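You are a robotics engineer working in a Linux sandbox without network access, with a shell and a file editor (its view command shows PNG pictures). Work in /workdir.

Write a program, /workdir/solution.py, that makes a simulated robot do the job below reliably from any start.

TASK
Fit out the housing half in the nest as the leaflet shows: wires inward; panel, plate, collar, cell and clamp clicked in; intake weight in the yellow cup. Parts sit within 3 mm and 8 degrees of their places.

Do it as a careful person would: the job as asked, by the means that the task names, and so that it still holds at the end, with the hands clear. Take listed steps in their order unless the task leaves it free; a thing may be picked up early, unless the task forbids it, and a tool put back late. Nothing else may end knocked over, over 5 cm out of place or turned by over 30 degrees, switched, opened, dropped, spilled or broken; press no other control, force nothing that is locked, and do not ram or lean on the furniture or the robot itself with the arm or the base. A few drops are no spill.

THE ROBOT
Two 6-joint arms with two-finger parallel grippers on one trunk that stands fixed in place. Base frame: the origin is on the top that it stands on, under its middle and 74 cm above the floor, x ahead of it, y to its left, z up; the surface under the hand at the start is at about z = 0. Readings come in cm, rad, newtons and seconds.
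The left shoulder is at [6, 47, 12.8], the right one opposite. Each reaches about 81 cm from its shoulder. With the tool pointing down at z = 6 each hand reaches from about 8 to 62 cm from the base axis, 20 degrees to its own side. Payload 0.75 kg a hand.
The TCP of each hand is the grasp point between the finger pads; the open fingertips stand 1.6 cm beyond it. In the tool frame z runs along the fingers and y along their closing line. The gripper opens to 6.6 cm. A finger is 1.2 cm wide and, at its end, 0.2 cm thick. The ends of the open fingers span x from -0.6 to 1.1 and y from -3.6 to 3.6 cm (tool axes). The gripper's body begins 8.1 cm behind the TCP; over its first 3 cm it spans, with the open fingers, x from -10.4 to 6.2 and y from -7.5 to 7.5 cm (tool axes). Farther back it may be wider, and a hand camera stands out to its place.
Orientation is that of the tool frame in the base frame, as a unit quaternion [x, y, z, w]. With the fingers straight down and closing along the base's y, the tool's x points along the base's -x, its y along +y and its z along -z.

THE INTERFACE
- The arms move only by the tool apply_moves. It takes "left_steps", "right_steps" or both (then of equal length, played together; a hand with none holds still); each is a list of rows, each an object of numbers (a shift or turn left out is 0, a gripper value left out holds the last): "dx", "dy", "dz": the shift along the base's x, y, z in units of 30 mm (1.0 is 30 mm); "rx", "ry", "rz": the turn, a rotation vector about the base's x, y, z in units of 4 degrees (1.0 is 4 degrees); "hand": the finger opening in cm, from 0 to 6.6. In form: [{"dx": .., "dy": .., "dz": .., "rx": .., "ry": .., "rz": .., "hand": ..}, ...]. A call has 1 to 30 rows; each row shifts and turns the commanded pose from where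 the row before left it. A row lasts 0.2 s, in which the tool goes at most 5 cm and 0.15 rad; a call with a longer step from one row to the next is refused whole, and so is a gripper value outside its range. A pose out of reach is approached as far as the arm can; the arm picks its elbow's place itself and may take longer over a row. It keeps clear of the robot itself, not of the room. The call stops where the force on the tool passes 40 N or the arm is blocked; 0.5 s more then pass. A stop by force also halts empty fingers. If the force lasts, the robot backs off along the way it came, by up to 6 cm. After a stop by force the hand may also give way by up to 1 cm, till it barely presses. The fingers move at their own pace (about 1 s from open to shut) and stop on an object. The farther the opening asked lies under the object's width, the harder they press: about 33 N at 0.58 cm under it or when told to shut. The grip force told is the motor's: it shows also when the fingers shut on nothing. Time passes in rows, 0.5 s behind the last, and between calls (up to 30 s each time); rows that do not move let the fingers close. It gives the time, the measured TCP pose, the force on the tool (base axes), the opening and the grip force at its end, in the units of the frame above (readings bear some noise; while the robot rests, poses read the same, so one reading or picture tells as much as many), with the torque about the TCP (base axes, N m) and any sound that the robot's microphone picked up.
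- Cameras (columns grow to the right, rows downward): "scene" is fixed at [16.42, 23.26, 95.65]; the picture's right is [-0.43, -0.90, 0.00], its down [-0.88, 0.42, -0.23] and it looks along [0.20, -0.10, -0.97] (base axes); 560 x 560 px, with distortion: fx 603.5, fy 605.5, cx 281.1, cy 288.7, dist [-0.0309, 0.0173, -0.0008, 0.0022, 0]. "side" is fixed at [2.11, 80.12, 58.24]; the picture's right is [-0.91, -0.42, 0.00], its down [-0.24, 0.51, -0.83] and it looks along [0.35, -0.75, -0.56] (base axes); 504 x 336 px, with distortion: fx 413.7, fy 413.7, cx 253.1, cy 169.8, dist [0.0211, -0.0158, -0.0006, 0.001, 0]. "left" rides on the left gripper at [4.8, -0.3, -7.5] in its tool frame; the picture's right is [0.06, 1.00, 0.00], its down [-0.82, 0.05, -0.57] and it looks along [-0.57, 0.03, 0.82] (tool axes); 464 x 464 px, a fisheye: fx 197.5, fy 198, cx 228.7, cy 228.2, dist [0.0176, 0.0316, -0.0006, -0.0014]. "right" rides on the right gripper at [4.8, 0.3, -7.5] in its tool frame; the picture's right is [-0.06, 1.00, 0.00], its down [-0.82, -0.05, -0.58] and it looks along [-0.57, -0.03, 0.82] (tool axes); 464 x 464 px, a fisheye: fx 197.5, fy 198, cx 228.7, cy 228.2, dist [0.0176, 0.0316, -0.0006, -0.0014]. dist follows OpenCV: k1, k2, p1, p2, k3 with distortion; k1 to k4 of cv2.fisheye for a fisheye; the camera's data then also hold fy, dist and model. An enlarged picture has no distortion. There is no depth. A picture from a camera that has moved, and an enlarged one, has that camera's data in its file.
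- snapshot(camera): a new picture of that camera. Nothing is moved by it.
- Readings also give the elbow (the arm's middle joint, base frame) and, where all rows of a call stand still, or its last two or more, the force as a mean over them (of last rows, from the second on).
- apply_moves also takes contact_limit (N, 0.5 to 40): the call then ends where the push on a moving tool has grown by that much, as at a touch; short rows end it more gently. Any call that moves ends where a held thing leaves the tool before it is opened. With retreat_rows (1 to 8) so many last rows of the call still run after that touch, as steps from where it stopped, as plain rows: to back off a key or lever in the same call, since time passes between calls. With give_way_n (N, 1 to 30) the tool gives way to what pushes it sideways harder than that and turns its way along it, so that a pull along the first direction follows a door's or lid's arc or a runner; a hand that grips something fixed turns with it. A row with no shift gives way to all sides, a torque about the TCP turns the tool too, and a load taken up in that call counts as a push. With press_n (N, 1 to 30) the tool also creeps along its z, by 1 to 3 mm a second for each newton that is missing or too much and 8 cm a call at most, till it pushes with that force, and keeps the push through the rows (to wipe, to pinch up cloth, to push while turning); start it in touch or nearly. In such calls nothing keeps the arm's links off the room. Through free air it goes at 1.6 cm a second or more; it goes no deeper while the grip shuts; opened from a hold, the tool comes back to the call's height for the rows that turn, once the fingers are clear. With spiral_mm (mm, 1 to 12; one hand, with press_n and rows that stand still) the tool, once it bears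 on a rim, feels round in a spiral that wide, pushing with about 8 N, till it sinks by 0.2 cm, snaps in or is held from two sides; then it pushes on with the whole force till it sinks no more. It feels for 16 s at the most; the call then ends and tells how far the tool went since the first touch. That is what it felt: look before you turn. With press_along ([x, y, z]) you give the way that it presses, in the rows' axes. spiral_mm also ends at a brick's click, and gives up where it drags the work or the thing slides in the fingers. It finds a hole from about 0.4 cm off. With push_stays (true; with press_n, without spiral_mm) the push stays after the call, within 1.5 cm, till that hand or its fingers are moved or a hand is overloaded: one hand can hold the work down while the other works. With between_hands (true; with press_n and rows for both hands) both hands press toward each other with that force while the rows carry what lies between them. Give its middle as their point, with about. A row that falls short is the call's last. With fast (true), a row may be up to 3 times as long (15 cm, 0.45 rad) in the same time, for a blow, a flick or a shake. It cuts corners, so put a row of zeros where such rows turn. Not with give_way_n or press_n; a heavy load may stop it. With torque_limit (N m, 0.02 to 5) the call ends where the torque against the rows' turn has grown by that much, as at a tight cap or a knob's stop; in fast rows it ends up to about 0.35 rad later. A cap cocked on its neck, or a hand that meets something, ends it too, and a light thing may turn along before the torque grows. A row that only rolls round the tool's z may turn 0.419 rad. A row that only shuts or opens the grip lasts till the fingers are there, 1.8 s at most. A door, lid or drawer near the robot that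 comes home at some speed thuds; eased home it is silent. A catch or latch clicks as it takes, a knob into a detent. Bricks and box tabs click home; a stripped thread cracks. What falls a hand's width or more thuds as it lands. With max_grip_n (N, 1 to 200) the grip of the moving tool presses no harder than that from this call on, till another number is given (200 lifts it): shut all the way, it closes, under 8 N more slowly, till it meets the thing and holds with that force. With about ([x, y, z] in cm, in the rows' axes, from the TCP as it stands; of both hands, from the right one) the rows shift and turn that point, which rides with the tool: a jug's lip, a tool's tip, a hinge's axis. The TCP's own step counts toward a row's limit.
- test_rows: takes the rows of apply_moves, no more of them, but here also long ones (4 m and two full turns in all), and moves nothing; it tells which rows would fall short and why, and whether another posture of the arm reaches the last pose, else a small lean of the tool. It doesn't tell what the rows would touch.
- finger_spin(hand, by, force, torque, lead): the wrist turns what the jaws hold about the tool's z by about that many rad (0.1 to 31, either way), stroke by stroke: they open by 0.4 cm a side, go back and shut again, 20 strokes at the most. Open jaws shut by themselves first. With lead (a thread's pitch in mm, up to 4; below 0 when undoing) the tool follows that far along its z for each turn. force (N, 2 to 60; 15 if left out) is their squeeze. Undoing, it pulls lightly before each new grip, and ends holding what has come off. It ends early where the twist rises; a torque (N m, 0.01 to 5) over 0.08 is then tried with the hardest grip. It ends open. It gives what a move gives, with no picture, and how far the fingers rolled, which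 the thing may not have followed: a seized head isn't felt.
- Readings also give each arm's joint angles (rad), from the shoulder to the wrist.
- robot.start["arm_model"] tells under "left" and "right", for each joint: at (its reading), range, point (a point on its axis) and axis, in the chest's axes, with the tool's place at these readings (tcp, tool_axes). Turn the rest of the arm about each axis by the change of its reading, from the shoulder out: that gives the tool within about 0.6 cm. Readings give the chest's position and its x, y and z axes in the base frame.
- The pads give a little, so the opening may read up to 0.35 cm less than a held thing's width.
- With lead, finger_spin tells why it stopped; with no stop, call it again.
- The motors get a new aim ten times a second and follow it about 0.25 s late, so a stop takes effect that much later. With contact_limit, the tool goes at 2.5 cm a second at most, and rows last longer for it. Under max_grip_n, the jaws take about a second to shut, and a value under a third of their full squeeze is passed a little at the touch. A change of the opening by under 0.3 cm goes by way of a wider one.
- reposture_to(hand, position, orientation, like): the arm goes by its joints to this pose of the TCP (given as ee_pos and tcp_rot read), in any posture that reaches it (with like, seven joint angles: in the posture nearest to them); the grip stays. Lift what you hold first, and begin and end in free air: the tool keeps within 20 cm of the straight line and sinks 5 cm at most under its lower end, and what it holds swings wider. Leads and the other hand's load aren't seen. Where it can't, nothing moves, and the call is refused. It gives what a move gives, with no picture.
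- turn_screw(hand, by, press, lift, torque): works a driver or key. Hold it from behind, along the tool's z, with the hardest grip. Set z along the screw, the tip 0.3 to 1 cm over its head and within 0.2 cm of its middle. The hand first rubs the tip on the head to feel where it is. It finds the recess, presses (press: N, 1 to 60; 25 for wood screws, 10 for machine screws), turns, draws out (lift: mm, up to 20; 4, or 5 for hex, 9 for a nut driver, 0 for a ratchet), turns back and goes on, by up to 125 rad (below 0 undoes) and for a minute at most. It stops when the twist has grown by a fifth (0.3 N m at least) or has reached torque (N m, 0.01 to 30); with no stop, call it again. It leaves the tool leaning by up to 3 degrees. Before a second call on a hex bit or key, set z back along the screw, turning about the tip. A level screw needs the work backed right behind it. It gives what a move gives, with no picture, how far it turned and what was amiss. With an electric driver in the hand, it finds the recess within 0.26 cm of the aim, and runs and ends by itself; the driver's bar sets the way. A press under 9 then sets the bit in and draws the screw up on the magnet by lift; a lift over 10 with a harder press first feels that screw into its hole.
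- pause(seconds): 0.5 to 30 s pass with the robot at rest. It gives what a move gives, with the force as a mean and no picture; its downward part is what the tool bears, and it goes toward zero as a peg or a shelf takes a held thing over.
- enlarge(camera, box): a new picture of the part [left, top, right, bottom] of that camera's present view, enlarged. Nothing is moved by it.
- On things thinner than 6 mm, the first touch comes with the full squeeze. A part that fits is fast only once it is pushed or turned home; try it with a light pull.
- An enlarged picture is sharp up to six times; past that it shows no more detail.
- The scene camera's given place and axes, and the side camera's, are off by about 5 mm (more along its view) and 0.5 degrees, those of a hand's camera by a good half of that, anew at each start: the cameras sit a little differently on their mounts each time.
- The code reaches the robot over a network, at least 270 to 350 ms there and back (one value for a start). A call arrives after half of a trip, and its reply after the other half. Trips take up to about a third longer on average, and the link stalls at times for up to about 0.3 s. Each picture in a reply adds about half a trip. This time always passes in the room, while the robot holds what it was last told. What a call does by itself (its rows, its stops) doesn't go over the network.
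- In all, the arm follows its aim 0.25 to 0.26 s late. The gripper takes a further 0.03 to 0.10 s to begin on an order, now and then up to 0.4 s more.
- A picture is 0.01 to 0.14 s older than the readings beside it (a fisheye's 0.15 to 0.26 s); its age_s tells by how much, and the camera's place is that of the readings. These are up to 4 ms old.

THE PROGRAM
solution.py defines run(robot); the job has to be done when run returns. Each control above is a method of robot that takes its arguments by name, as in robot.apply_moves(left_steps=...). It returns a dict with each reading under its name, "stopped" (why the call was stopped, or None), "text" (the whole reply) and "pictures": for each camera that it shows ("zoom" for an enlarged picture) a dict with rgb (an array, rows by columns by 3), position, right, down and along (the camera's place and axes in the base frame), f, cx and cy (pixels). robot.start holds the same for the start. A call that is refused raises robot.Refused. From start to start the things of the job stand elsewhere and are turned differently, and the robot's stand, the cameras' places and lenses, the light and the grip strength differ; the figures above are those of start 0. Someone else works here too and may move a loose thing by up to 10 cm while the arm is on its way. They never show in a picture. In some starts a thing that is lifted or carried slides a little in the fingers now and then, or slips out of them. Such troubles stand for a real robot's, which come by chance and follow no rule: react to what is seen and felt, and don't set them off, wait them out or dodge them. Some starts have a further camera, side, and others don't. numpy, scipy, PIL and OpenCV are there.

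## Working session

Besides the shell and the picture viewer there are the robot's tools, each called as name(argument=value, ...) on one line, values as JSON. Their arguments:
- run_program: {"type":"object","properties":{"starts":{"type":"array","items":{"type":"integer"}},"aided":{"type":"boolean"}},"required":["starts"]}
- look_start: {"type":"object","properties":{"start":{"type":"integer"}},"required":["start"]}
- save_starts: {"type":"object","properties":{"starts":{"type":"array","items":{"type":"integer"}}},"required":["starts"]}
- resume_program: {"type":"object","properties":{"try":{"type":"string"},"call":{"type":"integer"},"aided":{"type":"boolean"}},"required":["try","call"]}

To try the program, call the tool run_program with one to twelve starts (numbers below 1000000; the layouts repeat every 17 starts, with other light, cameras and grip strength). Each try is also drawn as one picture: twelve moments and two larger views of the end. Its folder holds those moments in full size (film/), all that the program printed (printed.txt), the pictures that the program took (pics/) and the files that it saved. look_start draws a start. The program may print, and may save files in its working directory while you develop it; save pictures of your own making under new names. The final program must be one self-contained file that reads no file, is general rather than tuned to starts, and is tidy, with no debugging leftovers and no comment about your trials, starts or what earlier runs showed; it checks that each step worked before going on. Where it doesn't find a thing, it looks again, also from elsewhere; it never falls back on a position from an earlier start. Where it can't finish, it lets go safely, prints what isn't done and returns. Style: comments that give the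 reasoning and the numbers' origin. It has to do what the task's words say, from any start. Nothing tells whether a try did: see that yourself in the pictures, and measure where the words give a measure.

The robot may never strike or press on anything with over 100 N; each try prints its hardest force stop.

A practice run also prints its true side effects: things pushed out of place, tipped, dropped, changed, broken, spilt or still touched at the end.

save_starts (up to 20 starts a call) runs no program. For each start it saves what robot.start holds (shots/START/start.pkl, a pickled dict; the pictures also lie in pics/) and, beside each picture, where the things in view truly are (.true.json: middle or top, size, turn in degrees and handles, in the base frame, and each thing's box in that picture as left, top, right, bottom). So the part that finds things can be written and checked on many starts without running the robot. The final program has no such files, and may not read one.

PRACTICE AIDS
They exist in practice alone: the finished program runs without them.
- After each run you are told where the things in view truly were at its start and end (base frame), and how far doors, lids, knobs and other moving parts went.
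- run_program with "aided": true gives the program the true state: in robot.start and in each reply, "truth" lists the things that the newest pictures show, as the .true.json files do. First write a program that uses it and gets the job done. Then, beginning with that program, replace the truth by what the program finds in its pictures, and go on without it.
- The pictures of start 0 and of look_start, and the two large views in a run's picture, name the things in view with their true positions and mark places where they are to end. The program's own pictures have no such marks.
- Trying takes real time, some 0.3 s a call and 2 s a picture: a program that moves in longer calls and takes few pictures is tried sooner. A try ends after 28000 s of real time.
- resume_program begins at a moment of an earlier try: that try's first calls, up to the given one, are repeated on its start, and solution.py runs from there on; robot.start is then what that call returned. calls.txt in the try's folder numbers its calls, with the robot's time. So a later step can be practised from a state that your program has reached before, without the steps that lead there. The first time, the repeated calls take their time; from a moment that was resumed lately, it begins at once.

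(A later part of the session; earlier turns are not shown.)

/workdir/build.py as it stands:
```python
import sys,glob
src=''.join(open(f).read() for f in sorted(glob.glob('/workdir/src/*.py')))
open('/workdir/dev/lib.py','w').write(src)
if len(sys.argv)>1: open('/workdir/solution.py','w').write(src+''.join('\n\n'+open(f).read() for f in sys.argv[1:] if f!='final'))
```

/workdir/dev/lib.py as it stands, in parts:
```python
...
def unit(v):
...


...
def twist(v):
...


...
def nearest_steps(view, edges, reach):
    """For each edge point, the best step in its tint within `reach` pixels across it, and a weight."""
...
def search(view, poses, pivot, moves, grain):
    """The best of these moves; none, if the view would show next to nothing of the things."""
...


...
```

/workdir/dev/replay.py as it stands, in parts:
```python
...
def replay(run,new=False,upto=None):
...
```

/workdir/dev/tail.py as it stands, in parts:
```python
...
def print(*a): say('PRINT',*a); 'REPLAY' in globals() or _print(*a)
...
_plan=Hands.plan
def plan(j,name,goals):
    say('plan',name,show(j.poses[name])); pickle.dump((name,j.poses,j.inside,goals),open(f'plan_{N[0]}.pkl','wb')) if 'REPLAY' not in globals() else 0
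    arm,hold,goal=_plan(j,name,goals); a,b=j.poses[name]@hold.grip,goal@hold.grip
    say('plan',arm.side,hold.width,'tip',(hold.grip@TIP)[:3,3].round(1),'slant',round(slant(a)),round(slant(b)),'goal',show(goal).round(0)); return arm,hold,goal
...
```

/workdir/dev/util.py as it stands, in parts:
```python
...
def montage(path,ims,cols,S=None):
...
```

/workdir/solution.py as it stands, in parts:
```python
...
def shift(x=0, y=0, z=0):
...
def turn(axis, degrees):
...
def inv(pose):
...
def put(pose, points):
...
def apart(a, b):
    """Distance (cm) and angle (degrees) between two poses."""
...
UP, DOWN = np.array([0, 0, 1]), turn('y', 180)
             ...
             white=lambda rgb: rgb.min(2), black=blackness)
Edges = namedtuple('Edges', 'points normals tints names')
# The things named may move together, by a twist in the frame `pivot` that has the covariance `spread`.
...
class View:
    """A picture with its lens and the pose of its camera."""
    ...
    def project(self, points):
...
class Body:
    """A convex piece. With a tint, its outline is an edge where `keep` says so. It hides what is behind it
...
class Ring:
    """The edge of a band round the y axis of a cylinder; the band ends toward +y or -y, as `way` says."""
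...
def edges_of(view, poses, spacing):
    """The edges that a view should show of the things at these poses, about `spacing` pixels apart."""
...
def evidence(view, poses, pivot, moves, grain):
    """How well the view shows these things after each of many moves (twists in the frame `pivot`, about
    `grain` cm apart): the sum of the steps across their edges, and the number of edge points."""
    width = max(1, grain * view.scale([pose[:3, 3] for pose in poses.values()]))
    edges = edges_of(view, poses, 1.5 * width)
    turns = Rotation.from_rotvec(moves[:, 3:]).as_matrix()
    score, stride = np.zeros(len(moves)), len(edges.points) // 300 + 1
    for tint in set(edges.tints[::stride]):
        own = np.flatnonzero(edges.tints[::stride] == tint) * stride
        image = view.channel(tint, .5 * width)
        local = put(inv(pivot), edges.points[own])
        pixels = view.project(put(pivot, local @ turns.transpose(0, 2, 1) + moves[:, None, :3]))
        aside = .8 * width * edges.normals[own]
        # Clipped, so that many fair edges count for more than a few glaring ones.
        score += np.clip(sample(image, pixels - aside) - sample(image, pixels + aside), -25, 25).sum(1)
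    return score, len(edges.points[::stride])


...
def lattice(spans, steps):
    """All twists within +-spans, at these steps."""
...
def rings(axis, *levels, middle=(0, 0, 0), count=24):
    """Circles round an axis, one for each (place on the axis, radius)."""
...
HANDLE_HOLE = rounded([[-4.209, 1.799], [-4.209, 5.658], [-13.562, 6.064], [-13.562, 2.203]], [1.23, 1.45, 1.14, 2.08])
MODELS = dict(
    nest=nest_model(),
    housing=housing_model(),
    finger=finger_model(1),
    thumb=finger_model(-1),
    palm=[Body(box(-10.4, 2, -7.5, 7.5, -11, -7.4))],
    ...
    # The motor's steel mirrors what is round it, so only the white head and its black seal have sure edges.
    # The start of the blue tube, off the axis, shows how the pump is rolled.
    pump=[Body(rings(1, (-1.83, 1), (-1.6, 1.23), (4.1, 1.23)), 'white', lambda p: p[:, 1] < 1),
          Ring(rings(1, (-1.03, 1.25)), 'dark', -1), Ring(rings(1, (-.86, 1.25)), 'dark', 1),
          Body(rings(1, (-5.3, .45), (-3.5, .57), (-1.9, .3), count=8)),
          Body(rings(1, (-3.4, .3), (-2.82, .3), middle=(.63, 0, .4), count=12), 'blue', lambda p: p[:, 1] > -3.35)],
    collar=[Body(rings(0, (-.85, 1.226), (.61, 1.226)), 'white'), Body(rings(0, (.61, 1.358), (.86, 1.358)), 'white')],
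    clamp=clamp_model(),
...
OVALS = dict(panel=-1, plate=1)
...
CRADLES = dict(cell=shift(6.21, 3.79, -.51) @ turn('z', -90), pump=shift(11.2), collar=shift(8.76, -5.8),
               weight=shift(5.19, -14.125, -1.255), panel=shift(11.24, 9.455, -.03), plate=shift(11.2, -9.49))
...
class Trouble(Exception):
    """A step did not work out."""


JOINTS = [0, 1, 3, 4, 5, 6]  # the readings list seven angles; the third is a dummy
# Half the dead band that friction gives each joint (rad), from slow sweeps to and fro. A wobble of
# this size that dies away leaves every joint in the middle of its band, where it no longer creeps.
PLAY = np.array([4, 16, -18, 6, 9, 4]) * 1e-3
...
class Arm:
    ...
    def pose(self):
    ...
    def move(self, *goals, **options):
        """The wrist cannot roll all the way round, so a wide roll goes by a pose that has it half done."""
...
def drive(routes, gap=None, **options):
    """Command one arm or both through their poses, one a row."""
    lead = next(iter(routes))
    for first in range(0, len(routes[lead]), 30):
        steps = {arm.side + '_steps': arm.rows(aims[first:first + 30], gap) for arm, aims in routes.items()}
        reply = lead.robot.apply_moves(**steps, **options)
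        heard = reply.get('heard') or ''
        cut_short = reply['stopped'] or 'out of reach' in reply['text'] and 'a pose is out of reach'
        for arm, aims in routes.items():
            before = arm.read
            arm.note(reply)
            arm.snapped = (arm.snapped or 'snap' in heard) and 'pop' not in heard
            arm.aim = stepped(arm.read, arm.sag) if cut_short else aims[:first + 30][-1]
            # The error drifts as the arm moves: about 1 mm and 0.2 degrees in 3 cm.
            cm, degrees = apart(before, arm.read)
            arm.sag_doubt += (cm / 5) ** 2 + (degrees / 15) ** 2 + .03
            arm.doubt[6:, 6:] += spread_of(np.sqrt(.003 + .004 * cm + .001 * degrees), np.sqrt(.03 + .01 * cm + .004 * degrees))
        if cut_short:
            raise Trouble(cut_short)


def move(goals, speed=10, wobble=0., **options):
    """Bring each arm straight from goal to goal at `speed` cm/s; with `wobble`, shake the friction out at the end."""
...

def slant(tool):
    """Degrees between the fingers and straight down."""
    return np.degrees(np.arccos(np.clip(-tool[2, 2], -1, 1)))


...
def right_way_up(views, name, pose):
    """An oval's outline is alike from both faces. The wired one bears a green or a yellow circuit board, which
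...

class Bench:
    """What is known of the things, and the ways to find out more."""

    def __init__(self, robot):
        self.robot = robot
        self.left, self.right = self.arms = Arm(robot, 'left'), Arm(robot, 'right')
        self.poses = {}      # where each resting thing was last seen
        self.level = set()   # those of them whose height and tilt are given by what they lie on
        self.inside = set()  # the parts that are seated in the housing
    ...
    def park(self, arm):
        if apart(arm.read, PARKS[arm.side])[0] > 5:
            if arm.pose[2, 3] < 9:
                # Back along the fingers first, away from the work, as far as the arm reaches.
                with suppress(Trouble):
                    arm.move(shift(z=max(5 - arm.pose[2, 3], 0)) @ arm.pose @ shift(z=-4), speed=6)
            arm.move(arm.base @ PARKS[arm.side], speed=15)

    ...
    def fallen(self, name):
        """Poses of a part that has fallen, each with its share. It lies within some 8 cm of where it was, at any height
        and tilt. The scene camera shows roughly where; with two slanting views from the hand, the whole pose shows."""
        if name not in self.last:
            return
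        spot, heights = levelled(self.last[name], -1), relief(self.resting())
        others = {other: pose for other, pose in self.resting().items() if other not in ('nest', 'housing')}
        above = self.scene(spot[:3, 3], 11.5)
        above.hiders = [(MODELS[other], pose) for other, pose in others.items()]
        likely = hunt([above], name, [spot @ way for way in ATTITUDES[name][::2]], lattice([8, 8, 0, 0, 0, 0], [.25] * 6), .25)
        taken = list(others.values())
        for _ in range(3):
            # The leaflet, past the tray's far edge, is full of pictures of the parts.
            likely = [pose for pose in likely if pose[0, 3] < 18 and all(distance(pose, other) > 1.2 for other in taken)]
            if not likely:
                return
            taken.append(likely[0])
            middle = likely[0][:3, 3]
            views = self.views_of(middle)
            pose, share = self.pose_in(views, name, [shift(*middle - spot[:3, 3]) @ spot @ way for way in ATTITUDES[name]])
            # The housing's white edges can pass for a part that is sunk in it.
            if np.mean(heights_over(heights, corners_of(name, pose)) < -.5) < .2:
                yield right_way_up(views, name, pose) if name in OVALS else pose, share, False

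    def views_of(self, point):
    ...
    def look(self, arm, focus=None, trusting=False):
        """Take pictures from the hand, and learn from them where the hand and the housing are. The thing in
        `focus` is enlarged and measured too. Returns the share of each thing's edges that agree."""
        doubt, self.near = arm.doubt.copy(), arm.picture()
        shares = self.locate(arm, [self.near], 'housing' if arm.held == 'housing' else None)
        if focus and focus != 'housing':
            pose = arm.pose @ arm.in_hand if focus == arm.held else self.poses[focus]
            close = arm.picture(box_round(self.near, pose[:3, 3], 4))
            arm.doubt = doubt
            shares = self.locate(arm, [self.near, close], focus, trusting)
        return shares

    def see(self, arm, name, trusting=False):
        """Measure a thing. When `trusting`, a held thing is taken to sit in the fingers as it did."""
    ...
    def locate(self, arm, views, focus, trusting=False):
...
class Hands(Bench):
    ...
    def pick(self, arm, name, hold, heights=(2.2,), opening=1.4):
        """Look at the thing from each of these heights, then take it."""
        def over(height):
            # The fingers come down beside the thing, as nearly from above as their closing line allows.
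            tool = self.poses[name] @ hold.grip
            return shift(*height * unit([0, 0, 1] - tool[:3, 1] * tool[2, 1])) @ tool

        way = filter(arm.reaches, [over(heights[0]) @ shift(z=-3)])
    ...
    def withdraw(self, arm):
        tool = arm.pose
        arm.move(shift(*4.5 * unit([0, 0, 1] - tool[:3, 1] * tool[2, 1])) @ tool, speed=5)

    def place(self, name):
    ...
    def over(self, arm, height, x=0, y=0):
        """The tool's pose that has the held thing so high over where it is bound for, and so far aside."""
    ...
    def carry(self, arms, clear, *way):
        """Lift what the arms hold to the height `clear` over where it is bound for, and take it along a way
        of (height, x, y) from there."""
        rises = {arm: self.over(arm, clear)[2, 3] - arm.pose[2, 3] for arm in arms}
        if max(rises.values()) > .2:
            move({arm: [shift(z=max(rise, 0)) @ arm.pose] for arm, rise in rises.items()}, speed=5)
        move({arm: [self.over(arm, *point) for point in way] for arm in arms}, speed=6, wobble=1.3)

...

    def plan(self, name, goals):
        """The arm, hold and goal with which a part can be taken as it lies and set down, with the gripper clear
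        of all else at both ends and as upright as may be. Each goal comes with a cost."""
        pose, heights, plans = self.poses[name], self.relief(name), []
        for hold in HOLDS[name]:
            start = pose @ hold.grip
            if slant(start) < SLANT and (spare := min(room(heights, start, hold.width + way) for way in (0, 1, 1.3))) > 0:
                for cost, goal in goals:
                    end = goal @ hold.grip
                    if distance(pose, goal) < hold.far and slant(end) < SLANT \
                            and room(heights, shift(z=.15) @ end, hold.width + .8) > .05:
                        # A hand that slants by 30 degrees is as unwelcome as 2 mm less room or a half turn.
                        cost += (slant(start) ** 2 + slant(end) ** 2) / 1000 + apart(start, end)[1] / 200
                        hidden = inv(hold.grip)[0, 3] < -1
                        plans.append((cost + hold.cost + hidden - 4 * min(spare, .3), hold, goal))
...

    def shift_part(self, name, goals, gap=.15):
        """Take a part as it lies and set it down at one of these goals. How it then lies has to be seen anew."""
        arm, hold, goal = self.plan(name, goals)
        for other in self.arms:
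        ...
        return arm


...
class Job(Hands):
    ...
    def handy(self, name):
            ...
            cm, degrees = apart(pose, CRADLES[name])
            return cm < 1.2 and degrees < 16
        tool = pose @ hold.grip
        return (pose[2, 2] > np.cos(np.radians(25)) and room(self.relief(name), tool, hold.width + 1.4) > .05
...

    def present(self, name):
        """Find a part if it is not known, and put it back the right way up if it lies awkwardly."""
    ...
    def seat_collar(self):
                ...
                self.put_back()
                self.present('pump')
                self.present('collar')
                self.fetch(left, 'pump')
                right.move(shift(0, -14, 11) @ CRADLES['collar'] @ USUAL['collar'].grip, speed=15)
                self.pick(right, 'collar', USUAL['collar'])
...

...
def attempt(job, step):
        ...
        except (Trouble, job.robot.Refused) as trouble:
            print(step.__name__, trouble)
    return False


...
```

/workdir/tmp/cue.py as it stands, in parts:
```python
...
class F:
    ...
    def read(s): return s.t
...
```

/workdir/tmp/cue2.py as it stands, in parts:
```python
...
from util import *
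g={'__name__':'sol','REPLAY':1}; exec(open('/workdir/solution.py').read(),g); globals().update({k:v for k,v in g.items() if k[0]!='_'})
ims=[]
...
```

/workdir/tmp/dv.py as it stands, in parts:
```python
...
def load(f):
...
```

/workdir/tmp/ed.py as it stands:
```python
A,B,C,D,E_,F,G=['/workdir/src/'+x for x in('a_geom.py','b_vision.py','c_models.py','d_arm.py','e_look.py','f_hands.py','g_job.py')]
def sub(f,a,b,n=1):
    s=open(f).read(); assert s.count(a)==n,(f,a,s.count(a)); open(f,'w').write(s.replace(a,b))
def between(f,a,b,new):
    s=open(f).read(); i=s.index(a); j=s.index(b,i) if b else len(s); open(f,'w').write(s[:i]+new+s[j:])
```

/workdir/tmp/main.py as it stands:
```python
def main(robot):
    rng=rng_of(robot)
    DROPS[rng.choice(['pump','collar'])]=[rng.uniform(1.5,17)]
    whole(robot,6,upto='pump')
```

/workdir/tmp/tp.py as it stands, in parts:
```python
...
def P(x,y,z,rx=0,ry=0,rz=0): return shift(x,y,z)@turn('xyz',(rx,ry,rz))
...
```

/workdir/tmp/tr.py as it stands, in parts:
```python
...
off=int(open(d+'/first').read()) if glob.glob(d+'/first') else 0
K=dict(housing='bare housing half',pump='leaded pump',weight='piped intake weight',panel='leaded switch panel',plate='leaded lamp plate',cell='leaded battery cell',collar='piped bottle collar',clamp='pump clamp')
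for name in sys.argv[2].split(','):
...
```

View /workdir/tmp/m.png

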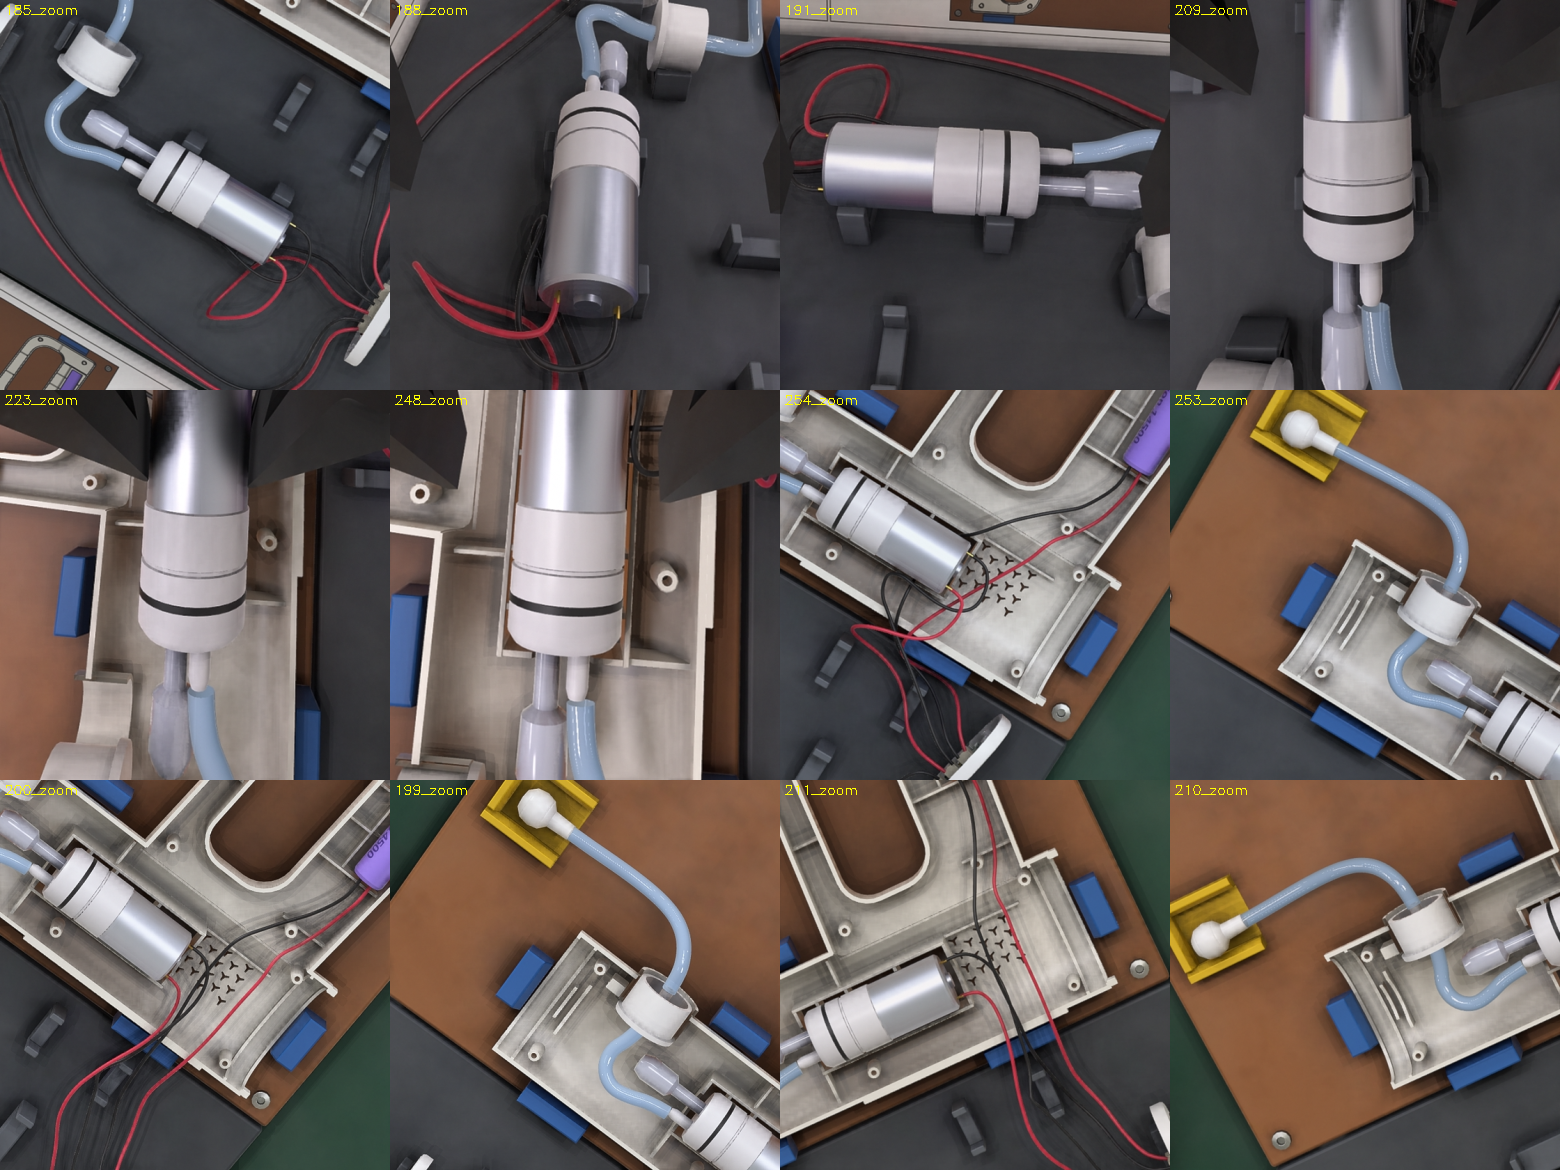

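```bash
cd /workdir && cat > tmp/dumpfits.py <<'E'
import sys; sys.path.insert(0,'/workdir/dev')
import replay as RP, pickle
run,name=sys.argv[1:3]
g=RP.replay('/workdir/runs/'+run)
out={}
for n,names,views,poses in g['FITS']:
    if name in names.split(',') and len(views)>1:
        vs=[]
        for v in views:
            d=dict(v.__dict__); d['channels']={}; d['hiders']=[(next(k for k,m in g['MODELS'].items() if m is mod),p) for mod,p in v.hiders]; vs.append(d)
        out.setdefault(n,[]).append((vs,poses))
pickle.dump(out,open(f'/workdir/tmp/fits_{run}_{name}.pkl','wb')); print(run,list(out))
E
(for s in 5 12; do python3 tmp/dumpfits.py 034_start$s pump; done & for s in 2 15; do python3 tmp/dumpfits.py 034_start$s pump; done; wait)
```

```text
034_start5 [48, 51, 61, 100, 109, 118, 122, 125, 131, 134, 155, 171, 184, 189, 202, 207]
034_start2 [48, 51, 61, 64, 105, 109, 112, 119, 122, 137, 195, 198, 212, 218, 233, 238]
034_start12 [49, 52, 64, 67, 105, 121, 124, 136, 141, 151, 159]
034_start15 [47, 50, 60, 63, 98, 107, 116, 120, 123, 130, 133, 153, 162, 171, 225, 228, 241, 247, 262, 274]
```

```bash
cd /workdir && cat > tmp/roll.py <<'E'
import sys,glob,pickle; sys.path.insert(0,'/workdir/dev')
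from util import *
g={'__name__':'sol','REPLAY':1}; exec(open('/workdir/solution.py').read(),g); P=g['_print']; globals().update({k:v for k,v in g.items() if k[0]!='_' and k!='print'})
AT=(.63,0,.4)
MODELS['spout']=[Body(rings(1, (-3.4, .3), (-2.82, .3), middle=AT, count=12), 'blue', lambda p: p[:, 1] > -3.35),
                 Body(rings(1, (-2.8, .21), (-1.9, .21), middle=AT, count=12), 'white', lambda p: (p[:, 1] > -2.7)&(p[:, 1] < -2))]
def roll_of(views,pose):
    rolls=np.arange(-60,61,3); sc=[]
    for r in rolls:
        s=[evidence(v,{'spout':pose@turn('y',r)},np.eye(4),np.zeros((1,6)),.05) for v in views]
        sc.append(sum(a[0] for a,b in s)/np.sqrt(sum(b for a,b in s)+1))
    sc=np.array(sc); return rolls[sc.argmax()],sc.max(),sc[20]
ims=[]
for run in ('034_start5','034_start2','034_start15','034_start12'):
    F=pickle.load(open(f'/workdir/tmp/fits_{run}_pump.pkl','rb')); C=pickle.load(open(f'/workdir/runs/{run}/calls.pkl','rb')); line=[]
    for n,fs in F.items():
        if n<55: continue
        vs,poses=fs[-1] if len(fs)<3 else fs[0]
        if 'pump' not in poses: continue
        views=[]
        for d in vs:
            v=View.__new__(View); v.__dict__.update(d); v.hiders=[(MODELS[k],p) for k,p in d['hiders']]+[(MODELS['pump'][:1],poses['pump'])]; views.append(v)
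        if len(views)==3: continue
        t=[t['tilt'] for m in range(n,n-4,-1) for t in (C[m][2].get('truth') or []) if t['name']=='leaded pump'][:1]
        r,best,zero=roll_of(views[1:],poses['pump']); now=poses['pump']@turn('y',r)
        tilt=np.degrees(np.arccos(((inv(poses['nest']) if 'nest' in poses else np.eye(4))@now)[2,2]))
        line.append(f'{n}:t{t[0] if t else -1:.0f}/{tilt:.0f}(r{r} {best:.0f},{zero:.0f})')
        if (run,n) in (('034_start5',61),('034_start5',171),('034_start5',207),('034_start12',64),('034_start12',159),('034_start2',112)):
            v=views[1]; im=cv2.resize(v.rgb,None,fx=2,fy=2); e=edges_of(v,{'spout':now},3)
            for u in (v.project(e.points)+.5)*2-.5: cv2.circle(im,(int(u[0]),int(u[1])),1,(255,0,255),-1)
            c=np.clip((v.project(put(now,[0,-2.8,0]))*2).astype(int),200,len(im)-200); ims.append(im[c[1]-200:c[1]+200,c[0]-200:c[0]+200].copy())
    P(run,' '.join(line))
montage('/workdir/tmp/m.png',ims,5,310)
E
python3 tmp/roll.py
```

```text
034_start5 61:t0/18(r-18 76,27) 122:t28/30(r-30 112,-9) 125:t28/30(r-30 108,-13) 131:t28/36(r-36 99,-25) 134:t28/36(r-36 97,-25) 171:t25/32(r-33 86,-21) 184:t28/42(r-42 56,-13) 189:t28/33(r-33 58,-12) 202:t28/33(r-33 73,-25) 207:t18/27(r-27 104,-56)
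034_start2 61:t0/15(r-15 78,43) 64:t0/9(r-9 77,37) 109:t31/55(r51 104,77) 112:t31/56(r51 105,88) 119:t27/52(r51 100,86) 122:t26/51(r51 104,87) 195:t8/18(r-12 85,39) 198:t8/16(r-9 93,59) 212:t3/3(r-3 62,58) 218:t3/3(r-3 68,66) 233:t3/18(r-18 63,56) 238:t1/12(r-12 80,26)
034_start15 60:t0/18(r-18 79,3) 63:t0/18(r-18 74,3) 120:t21/15(r-12 80,73) 123:t21/12(r-3 81,70) 130:t16/3(r-3 91,80) 133:t17/3(r-3 87,74) 225:t8/53(r-54 18,-7) 228:t8/35(r-36 10,3) 241:t7/9(r-9 17,6) 247:t7/4(r-3 65,60) 262:t5/15(r-15 75,36) 274:t0/12(r-12 91,25)
034_start12 64:t0/15(r-15 79,29) 67:t0/18(r-18 77,22) 121:t7/16(r-12 78,46) 124:t7/16(r-12 76,44) 136:t5/6(r-6 66,58) 141:t5/6(r-6 65,55) 151:t5/18(r-18 65,41) 159:t0/12(r-12 83,30)
```

View /workdir/tmp/m.png

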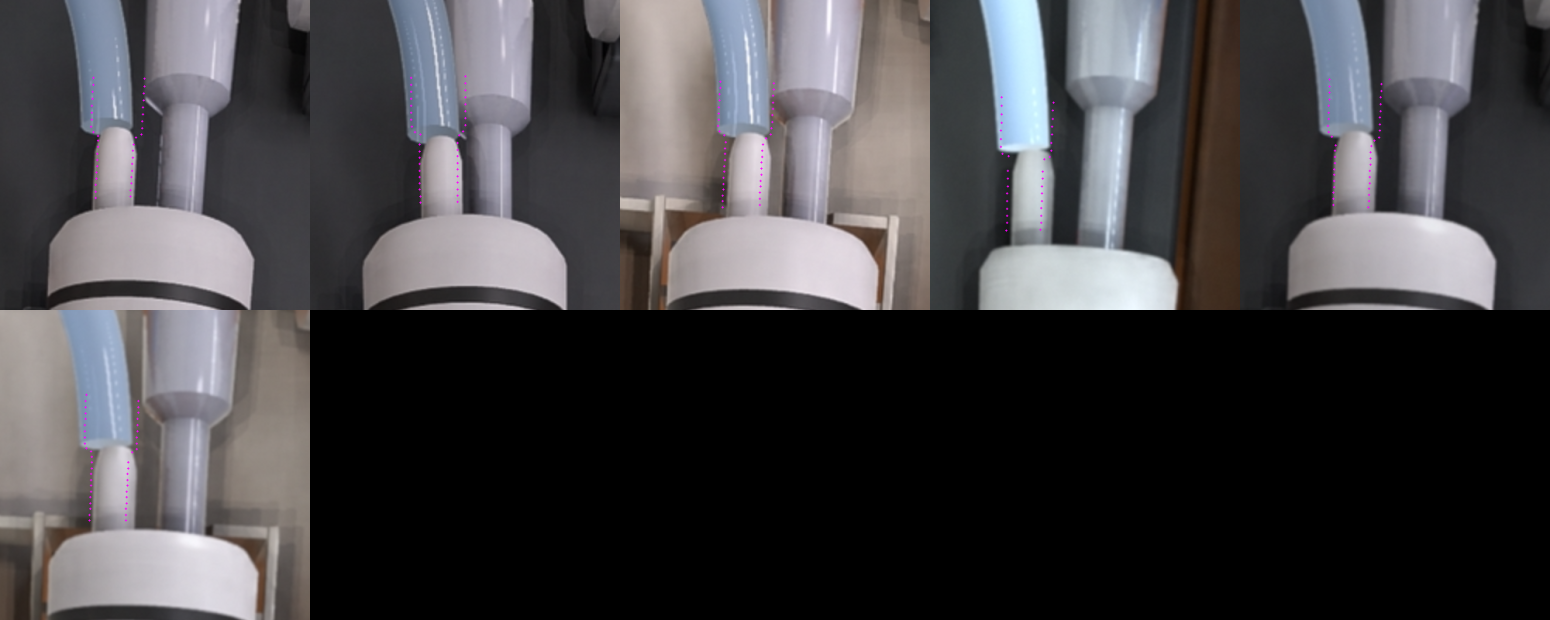

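```bash
cd /workdir && cat > tmp/roll2.py <<'E'
import sys,glob,pickle; sys.path.insert(0,'/workdir/dev')
from util import *
g={'__name__':'sol','REPLAY':1}; exec(open('/workdir/solution.py').read(),g); P=g['_print']; globals().update({k:v for k,v in g.items() if k[0]!='_' and k!='print'})
T={'034_start5':{61:0,131:-28,134:-28,171:-25,184:-28,189:-28,202:-28,207:-18},'034_start2':{61:0,64:0,119:27,122:26,238:0},'034_start15':{60:0,63:0,130:16,133:17,274:0},'034_start12':{64:0,67:0,159:0}}
D=[]
for run,ts in T.items():
    F=pickle.load(open(f'/workdir/tmp/fits_{run}_pump.pkl','rb'))
    for n,t in ts.items():
        vs,poses=F[n][-1]; d=vs[1]; v=View.__new__(View); v.__dict__.update(d); v.hiders=[(MODELS['pump'][:1],poses['pump'])]
        rel=inv(poses['nest'])@poses['pump']; r0=np.degrees(np.arctan2(-rel[2,0],rel[2,2]))
        D.append((run,n,v,poses['pump']@turn('y',t-r0),t))
def cyl(r,y0,y1,at=(0,0,0)): return Body(rings(1,(y0-.1,r),(y1+.1,r),middle=at,count=12),'white',lambda p:(p[:,1]>y0)&(p[:,1]<y1))
if __name__=='__main__':
  for label,c,rs,ys in (('in',(.5,0,.3),(.21,.24,.27),(-2.6,-2.0)),('out',(-.25,0,-.2),(.24,.27,.3),(-3.1,-2.2))):
    for r in rs:
        MODELS['x']=[cyl(r,*ys,c)]; L=lattice([.3,0,.6,0,0,0],[.02,1,.03,1,1,1]); tot=0
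        for run,n,v,pose,t in D:
            s,k=evidence(v,{'x':pose},pose,L,.04); tot=tot+s/max(k,1)
        P(label,r,(L[tot.argmax(),:3]+c).round(2),round(tot.max()/len(D),1))
E
python3 tmp/roll2.py
```

```text
in 0.21 [0.48 0.   0.48] 23.8
in 0.24 [0.48 0.   0.36] 23.8
in 0.27 [0.48 0.   0.39] 22.1
out 0.24 [-0.37  0.    0.1 ] 20.3
out 0.27 [-0.33  0.    0.25] 18.7
out 0.3 [-0.33  0.    0.22] 16.3
```

```bash
cd /workdir && cat > tmp/roll3.py <<'E'
import sys; sys.path.insert(0,'/workdir/tmp')
from roll2 import *
from scipy.optimize import least_squares
for label,c,r,ys in (('in',(.48,0,.35),.24,(-2.5,-2.05)),('out',(-.36,0,0),.24,(-3.0,-2.3))):
    marks=[]
    for run,n,v,pose,t in D:
        MODELS['x']=[cyl(r,*ys,c)]; L=lattice([.3,0,0,0,0,0],[.02,1,.03,1,1,1]); p=pose@twist(search(v,{'x':pose},pose,L,.04))
        e=edges_of(v,{'x':p},4)
        if len(e.points)<6: continue
        h,w=nearest_steps(v,e,4); marks.append((v,pose,h,w,t))
    def res(q):
        out=[]
        for v,pose,h,w,t in marks:
            ray=np.c_[(h-v.centre)/v.focal,np.ones(len(h))]@v.pose[:3,:3].T; o=put(inv(pose),v.pose[:3,3]); d=ray@pose[:3,:3]
            nrm=unit(np.cross(d,[0,1,0])); out+=list((np.abs(nrm@([q[0],0,q[1]]-o))-q[2])*w)
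        return np.array(out)
    s=least_squares(res,[c[0],c[2],r],loss='cauchy',f_scale=.02); P(label,s.x.round(3),np.median(np.abs(s.fun)).round(3),len(marks))
E
python3 tmp/roll3.py
```

```text
in [0.48 0.38 0.24] 0.007 21
out [-0.33  0.19  0.26] 0.028 21
```

```bash
cd /workdir && python3 - <<'E'
s=open('tmp/roll.py').read()
i=s.index("AT=");j=s.index("def roll_of")
s=s[:i]+'''import os
OX,OZ,OR=eval(os.environ.get('O','-.33,.19,.26'))
MODELS['spout']=[Body(rings(1, (-3.2, .3), (-2.82, .3), middle=(.48,0,.38), count=12), 'blue', lambda p: p[:, 1] > -3.1),
                 Body(rings(1, (-2.7, .24), (-1.9, .24), middle=(.48,0,.38), count=12), 'white', lambda p: abs(p[:, 1]+2.3)<.3)]
if OR: MODELS['spout']+=[Body(rings(1, (-3.2, OR), (-1.9, OR), middle=(OX,0,OZ), count=12), 'white', lambda p: abs(p[:, 1]+2.55)<.5)]
'''+s[j:]
s=s.replace("sc=np.array(sc); return","sc=gaussian_filter1d(np.array(sc),1.5); return")
open('tmp/roll.py','w').write(s)
E
O=0,0,0 python3 tmp/roll.py; python3 tmp/roll.py
```

```text
034_start5 61:t0/0(r0 67,67) 122:t28/20(r-18 79,1) 125:t28/20(r-18 78,-2) 131:t28/27(r-27 83,-10) 134:t28/27(r-27 84,-7) 171:t25/20(r-21 72,-14) 184:t28/21(r-21 50,-7) 189:t28/21(r-21 57,-2) 202:t28/21(r-21 68,-16) 207:t18/18(r-18 81,-8)
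034_start2 61:t0/0(r0 69,69) 64:t0/0(r0 70,70) 109:t31/27(r21 76,34) 112:t31/27(r21 84,40) 119:t27/22(r21 84,44) 122:t26/21(r21 85,44) 195:t8/11(r9 74,67) 198:t8/13(r12 84,72) 212:t3/18(r18 49,2) 218:t3/6(r6 65,60) 233:t3/3(r3 64,64) 238:t1/3(r3 73,71)
034_start15 60:t0/0(r0 69,69) 63:t0/0(r0 69,69) 120:t21/22(r18 85,57) 123:t21/21(r15 84,57) 130:t16/18(r18 91,61) 133:t17/21(r21 94,60) 225:t8/47(r-48 7,-4) 228:t8/59(r-60 13,-1) 241:t7/15(r15 9,5) 247:t7/12(r12 53,41) 262:t5/1(r0 61,61) 274:t0/3(r3 73,72)
034_start12 64:t0/3(r3 71,70) 67:t0/0(r0 72,72) 121:t7/11(r6 76,73) 124:t7/11(r6 75,71) 136:t5/15(r15 42,26) 141:t5/0(r0 59,59) 151:t5/0(r0 63,63) 159:t0/3(r3 73,72)
034_start5 61:t0/6(r6 119,118) 122:t28/20(r-18 88,-24) 125:t28/20(r-18 89,-23) 131:t28/27(r-27 92,30) 134:t28/27(r-27 93,32) 171:t25/20(r-21 92,48) 184:t28/21(r-21 67,-3) 189:t28/21(r-21 70,6) 202:t28/21(r-21 82,2) 207:t18/18(r-18 77,7)
034_start2 61:t0/3(r3 128,128) 64:t0/3(r3 131,130) 109:t31/27(r21 142,58) 112:t31/30(r24 148,59) 119:t27/25(r24 147,66) 122:t26/24(r24 147,65) 195:t8/11(r9 131,120) 198:t8/13(r12 143,133) 212:t3/24(r24 36,-13) 218:t3/21(r21 77,53) 233:t3/18(r18 95,76) 238:t1/9(r9 120,102)
034_start15 60:t0/0(r0 132,132) 63:t0/0(r0 128,128) 120:t21/20(r15 149,103) 123:t21/21(r15 149,99) 130:t16/18(r18 155,97) 133:t17/18(r18 157,96) 225:t8/9(r-9 13,8) 228:t8/26(r-27 19,15) 241:t7/30(r30 12,9) 247:t7/3(r0 66,66) 262:t5/6(r-6 87,83) 274:t0/6(r6 101,100)
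034_start12 64:t0/3(r3 130,129) 67:t0/0(r0 131,131) 121:t7/11(r6 137,135) 124:t7/11(r6 135,132) 136:t5/27(r-27 40,19) 141:t5/21(r21 67,48) 151:t5/18(r18 88,78) 159:t0/6(r6 121,112)
```

View /workdir/tmp/m.png

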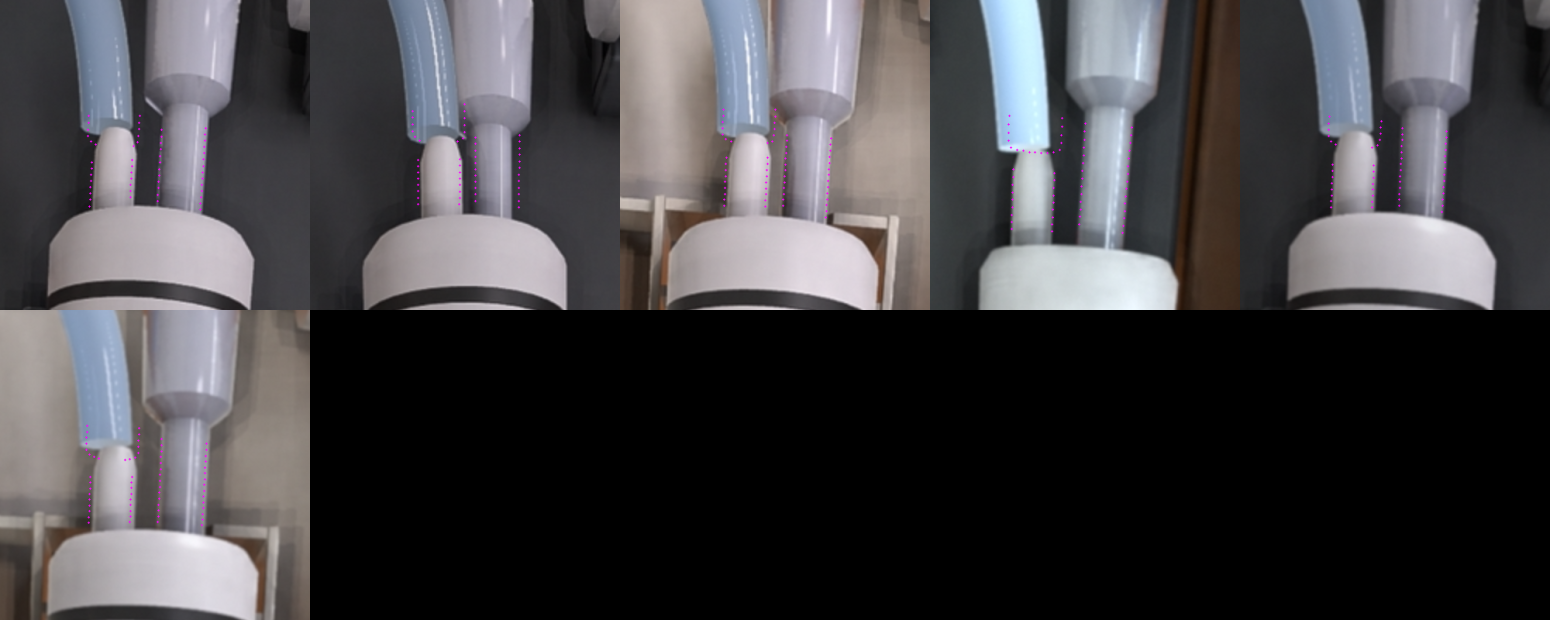

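```bash
cd /workdir && python3 - <<'E'
exec(open('tmp/ed.py').read())
sub(C,"MODELS = dict(\n    nest=","""# The pump's intake, with the start of the blue tube. Being off the axis, it shows how the pump is rolled.
INTAKE = [Body(rings(1, (-3.2, .3), (-2.82, .3), middle=(.48, 0, .38), count=12), 'blue', lambda p: p[:, 1] > -3.1),
          Body(rings(1, (-2.7, .24), (-1.9, .24), middle=(.48, 0, .38), count=12), 'white', lambda p: abs(p[:, 1] + 2.3) < .3)]
MODELS = dict(
    nest=""")
between(C,"    # The start of the blue tube, off the axis","    collar=[Body",'''    pump=[Body(rings(1, (-1.83, 1), (-1.6, 1.23), (4.1, 1.23)), 'white', lambda p: p[:, 1] < 1),
          Ring(rings(1, (-1.03, 1.25)), 'dark', -1), Ring(rings(1, (-.86, 1.25)), 'dark', 1),
          Body(rings(1, (-5.3, .45), (-3.5, .55), (-1.9, .26), middle=(-.33, 0, .19), count=8)), *INTAKE],
    intake=INTAKE,
''')
sub(E_,"class Bench:",'''def rolled(views, pose):
    """The pump's pose, turned about its axis to where the views show its intake. That is good to some 4 degrees,
    so a turn counts only where it lines up clearly more edges."""
    rolls, scores = np.arange(-90, 91, 3), []
    for roll in rolls:
        sums, counts = zip(*(evidence(view, dict(intake=pose @ turn('y', roll)), pose, np.zeros((1, 6)), .05) for view in views))
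        scores.append(np.sum(sums) / STEP / max(sum(counts), 5))
    scores = gaussian_filter1d(scores, 1.5)
    return pose @ turn('y', rolls[scores.argmax()]) if scores.max() > max(.4, scores[len(rolls) // 2] + .12) else pose


class Bench:''')
sub(B,"        # Clipped, so that many fair edges count for more than a few glaring ones.\n","")
sub(B,"pixels + aside), -25, 25).sum(1)","pixels + aside), -STEP, STEP).sum(1)")
sub(B,"Edges = namedtuple(","STEP = 25  # grey levels; no edge counts for more, so that many fair edges outweigh a few glaring ones\nEdges = namedtuple(")
sub(E_,"""                yield right_way_up(views, name, pose) if name in OVALS else pose, share, False
""","""                pose = rolled(views, pose) if name == 'pump' else right_way_up(views, name, pose) if name in OVALS else pose
                yield pose, share, False
""")
sub(E_,"""            shares = self.locate(arm, [self.near, close], focus, trusting)
""","""            shares = self.locate(arm, [self.near, close], focus, trusting)
            if focus == 'pump' != arm.held:
                self.poses[focus] = rolled([close], self.poses[focus])
""")
sub(D,'''    """A step did not work out."""
''','''    """A step did not work out."""


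class OutOfReach(Trouble):
    """A move ended where the arm could follow no farther."""
''')
sub(D,"        cut_short = reply['stopped'] or 'out of reach' in reply['text'] and 'a pose is out of reach'\n","        cut_short = reply['stopped'] or 'out of reach' in reply['text']\n")
sub(D,"            raise Trouble(cut_short)\n","            raise Trouble(reply['stopped']) if reply['stopped'] else OutOfReach('a pose is out of reach')\n")
sub(E_,"with suppress(Trouble):","with suppress(OutOfReach):")
sub(F,"""        tool = arm.pose
        arm.move(shift(*4.5 * unit([0, 0, 1] - tool[:3, 1] * tool[2, 1])) @ tool, speed=5)
""","""        with suppress(OutOfReach):
            arm.move(raised(arm.pose, 4.5), speed=5)
""")
sub(F,"""        def over(height):
            # The fingers come down beside the thing, as nearly from above as their closing line allows.
            tool = self.poses[name] @ hold.grip
            return shift(*height * unit([0, 0, 1] - tool[:3, 1] * tool[2, 1])) @ tool
""","""        def over(height):
            return raised(self.poses[name] @ hold.grip, height)
""")
sub(D,"def slant(tool):",'''def raised(tool, cm):
    """The tool's pose so far up, as nearly straight up as fingers can go that have a thing between them."""
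    return shift(*cm * unit(UP - tool[:3, 1] * tool[2, 1])) @ tool


def slant(tool):''')
sub(F,"""            move({arm: [shift(z=max(rise, 0)) @ arm.pose] for arm, rise in rises.items()}, speed=5)
""","""            with suppress(OutOfReach):
                move({arm: [shift(z=max(rise, 0)) @ arm.pose] for arm, rise in rises.items()}, speed=5)
""")
sub(F,"def plan(self, name, goals):","def plan(self, name, goals, gap):")
sub(F,"shift(z=.15) @ end, hold.width + .8)","shift(z=gap) @ end, hold.width + .8)")
sub(F,"self.plan(name, goals)","self.plan(name, goals, gap)")
sub(G,"            return cm < 1.2 and degrees < 16\n","            return cm < 1.4 and degrees < 16 if name == 'pump' else cm < 1.8 and degrees < 20\n")
sub(G,"""                self.present('pump')
                self.present('collar')
""","""                self.present('pump')
                self.last['collar'] = self.poses['pump'] @ inv(CRADLES['pump']) @ CRADLES['collar']
                self.present('collar')
""")
sub('dev/tail.py',"def plan(j,name,goals):","def plan(j,name,goals,gap):")
sub('dev/tail.py',"_plan(j,name,goals);","_plan(j,name,goals,gap);")
E
python3 build.py dev/tail.py tmp/main.py; cat tmp/tp.py | head -40
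cat > tmp/roll4.py <<'E'
import sys,glob,pickle; sys.path.insert(0,'/workdir/dev')
from util import *
g={'__name__':'sol','REPLAY':1}; exec(open('/workdir/solution.py').read(),g); P=g['_print']; globals().update({k:v for k,v in g.items() if k[0]!='_' and k!='print'})
for run in ('034_start5','034_start2','034_start15','034_start12'):
    F=pickle.load(open(f'/workdir/tmp/fits_{run}_pump.pkl','rb')); C=pickle.load(open(f'/workdir/runs/{run}/calls.pkl','rb')); line=[]
    for n,fs in F.items():
        if n<55: continue
        vs,poses=fs[-1] if len(fs)<3 else fs[0]
        views=[]
        for d in vs:
            v=View.__new__(View); v.__dict__.update(d); v.hiders=[(MODELS[k],p) for k,p in d['hiders']]; views.append(v)
        t=[t['tilt'] for m in range(n,n-14,-1) for t in (C[m][2].get('truth') or []) if t['name']=='leaded pump'][:1]
        t0=time.time(); now=rolled(views if len(views)==3 else views[1:],poses['pump'])
        tilt=np.degrees(np.arccos(((inv(poses['nest']) if 'nest' in poses else np.eye(4))@now)[2,2]))
        line.append(f'{n}{"*"*(len(views)==3)}:t{t[0] if t else -1:.0f}/{tilt:.0f}({apart(now,poses["pump"])[1]:.0f})')
    P(run,' '.join(line),round(time.time()-t0,1))
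E
python3 tmp/roll4.py
```

```text
"""offline test of handy() and plan()"""
from dv import *
st=pickle.load(open('/workdir/shots/3/start.pkl','rb'))
class Rb: start=st
def job():
    j=Job(Rb()); j.left.base=j.right.base=inv(shift(35.5,10,3))
    for n,p in dict(CRADLES,nest=np.eye(4),housing=np.eye(4)).items(): j.expect(n,p)
    return j
def P(x,y,z,rx=0,ry=0,rz=0): return shift(x,y,z)@turn('xyz',(rx,ry,rz))
def tryit(j,name,pose,goals=None):
    j.poses[name]=pose; t=time.time()
    try:
        h=j.handy(name); arm,hold,goal=j.plan(name,goals or j.homes(name)); a,b=pose@hold.grip,goal@hold.grip
        print(name,show(pose).round(1),'handy',h,arm.side,hold.width,'tip',(inv(pose)@a@TIP)[:3,3].round(1),'slant',round(slant(a)),round(slant(b)),'lean',np.sign(a[2,0]),'room',round(room(j.relief(name),a,hold.width+1),2),'goal',show(goal).round(0),f'{time.time()-t:.1f}s')
    except Trouble as e: print(name,show(pose).round(1),'handy',h,e)
if __name__=='__main__':
    j=job()
    for n in ('cell','panel','plate','pump','collar'): print(n,j.handy(n),room(j.relief(n),CRADLES[n]@USUAL[n].grip,USUAL[n].width+1.4))
    for p in (P(-8.6,6.9,.2,0,-2,-2),P(5.4,4.2,-.3,0,-10,-127),P(1,7.2,0,0,-20,-1),P(0,6.5,-1.2,0,0,-80),P(2,0,-.5,0,0,-90),P(7,-1.5,-1.28,0,0,-20)): tryit(j,'cell',p)
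    del j.poses['cell']; j.inside.add('cell')
    for p in (P(11.3,-1,-.1,-10,2,2),P(8,1,-.7,0,40,-112),P(0,.5,.3,5,20,5)): tryit(j,'pump',p)
    tryit(j,'pump',P(0,.5,0,0,10,0),[(0,PLACES['pump'])])
    j.poses['pump']=CRADLES['pump']
    for p in (P(8.8,-5.1,.3,0,15,-15),P(8,-7.8,-.7,0,0,30),P(7,-7,-1.1,0,85,0)): tryit(j,'collar',p)
    del j.poses['pump'],j.poses['collar']; j.inside|={'pump','collar'}; j.poses['weight']=PLACES['weight']
    for p in (P(-7.7,21.6,-2.2,-90,0,-5),P(-20,9,-2.2,-90,0,-27),P(-20,9,-2.2,90,0,60),P(-7.5,7.8,-.1,71,0,-3),P(-10,-8,-1.2,90,0,30),P(0,7,-1,90,0,10)): tryit(j,'clamp',p)
    del j.poses['clamp']; j.inside.add('clamp')
    for p in (P(-5.6,-14.1,-1.27,0,0,4),P(-3.5,-13,-1.27,0,0,14)): tryit(j,'weight',p,[(0,PLACES['weight'])])
    j.poses['weight']=PLACES['weight']
    for p in (P(11,8.4,0,48),P(11,10.6,-.3,-50),P(11,7,-1.3,80),P(11,12,-1.7,-100),P(6.5,9,-1.6,-90),P(0,7,0,85,0,10)): tryit(j,'panel',p)
    del j.poses['panel']; j.inside.add('panel')
    for p in (P(11,-8.4,0,-48),P(11,-10.6,-.3,50),P(11,-12.2,-1.72,90),P(12,-6.8,-1.72,-90),P(6.8,-11,-1.72,90,0,20)): tryit(j,'plate',p)
    print('--- more')
    for p in (P(10,15,-2.65,90),P(10,15,-2.65,-90),P(8,15,-2.65,90),P(8,15,-2.65,-90),P(11.4,-9.35,.31,0,20),P(11.4,-9.35,.31,0,-20),P(0,-12.5,-1.2,70),P(1,-8,0,-80),P(6.5,-9,-1.5,-80,0,30)): tryit(j,'plate',p)
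    del j.poses['plate']; j.inside.discard('panel'); j.poses['plate']=CRADLES['plate']
    for p in (P(2,14.8,-2.6,-90,0,-36),P(5.9,11.6,-1.65,-90,0,14),P(6.86,13,-2.04,-114),P(8,15,-2.65,90),P(8,15,-2.65,-90),P(-3,12,-1,-60),P(0,7,0,80)): tryit(j,'panel',p)
    for p in (P(-3.43,-14.1,-1.27,0,0,20),): tryit(j,'weight',p,[(0,PLACES['weight'])])
034_start5 61:t0/0(0) 100*:t28/17(0) 109*:t28/13(0) 118*:t28/2(0) 122:t28/20(18) 125:t28/20(18) 131:t28/27(27) 134:t28/27(27) 155*:t25/3(0) 171:t25/20(21) 184:t28/21(21) 189:t28/24(24) 202:t28/24(24) 207:t18/18(18) 0.7
034_start2 61:t0/0(0) 64:t0/0(0) 105*:t31/11(0) 109:t31/27(21) 112:t31/27(21) 119:t27/22(21) 122:t26/21(21) 137*:t26/4(0) 195:t8/9(0) 198:t8/11(0) 212:t3/0(0) 218:t3/0(0) 233:t3/0(0) 238:t1/0(0) 0.5
034_start15 60:t0/0(0) 63:t0/0(0) 98*:t21/9(0) 107*:t21/31(0) 116*:t21/3(0) 120:t21/22(18) 123:t21/23(18) 130:t16/21(21) 133:t17/21(21) 153*:t13/3(0) 162*:t13/11(0) 171*:t13/11(0) 225:t8/5(0) 228:t8/5(0) 241:t7/1(0) 247:t7/12(12) 262:t5/1(0) 274:t0/0(0) 0.5
034_start12 64:t0/0(0) 67:t0/0(0) 105*:t7/8(0) 121:t7/10(0) 124:t7/10(0) 136:t5/0(0) 141:t5/0(0) 151:t5/0(0) 159:t0/0(0) 0.6
```

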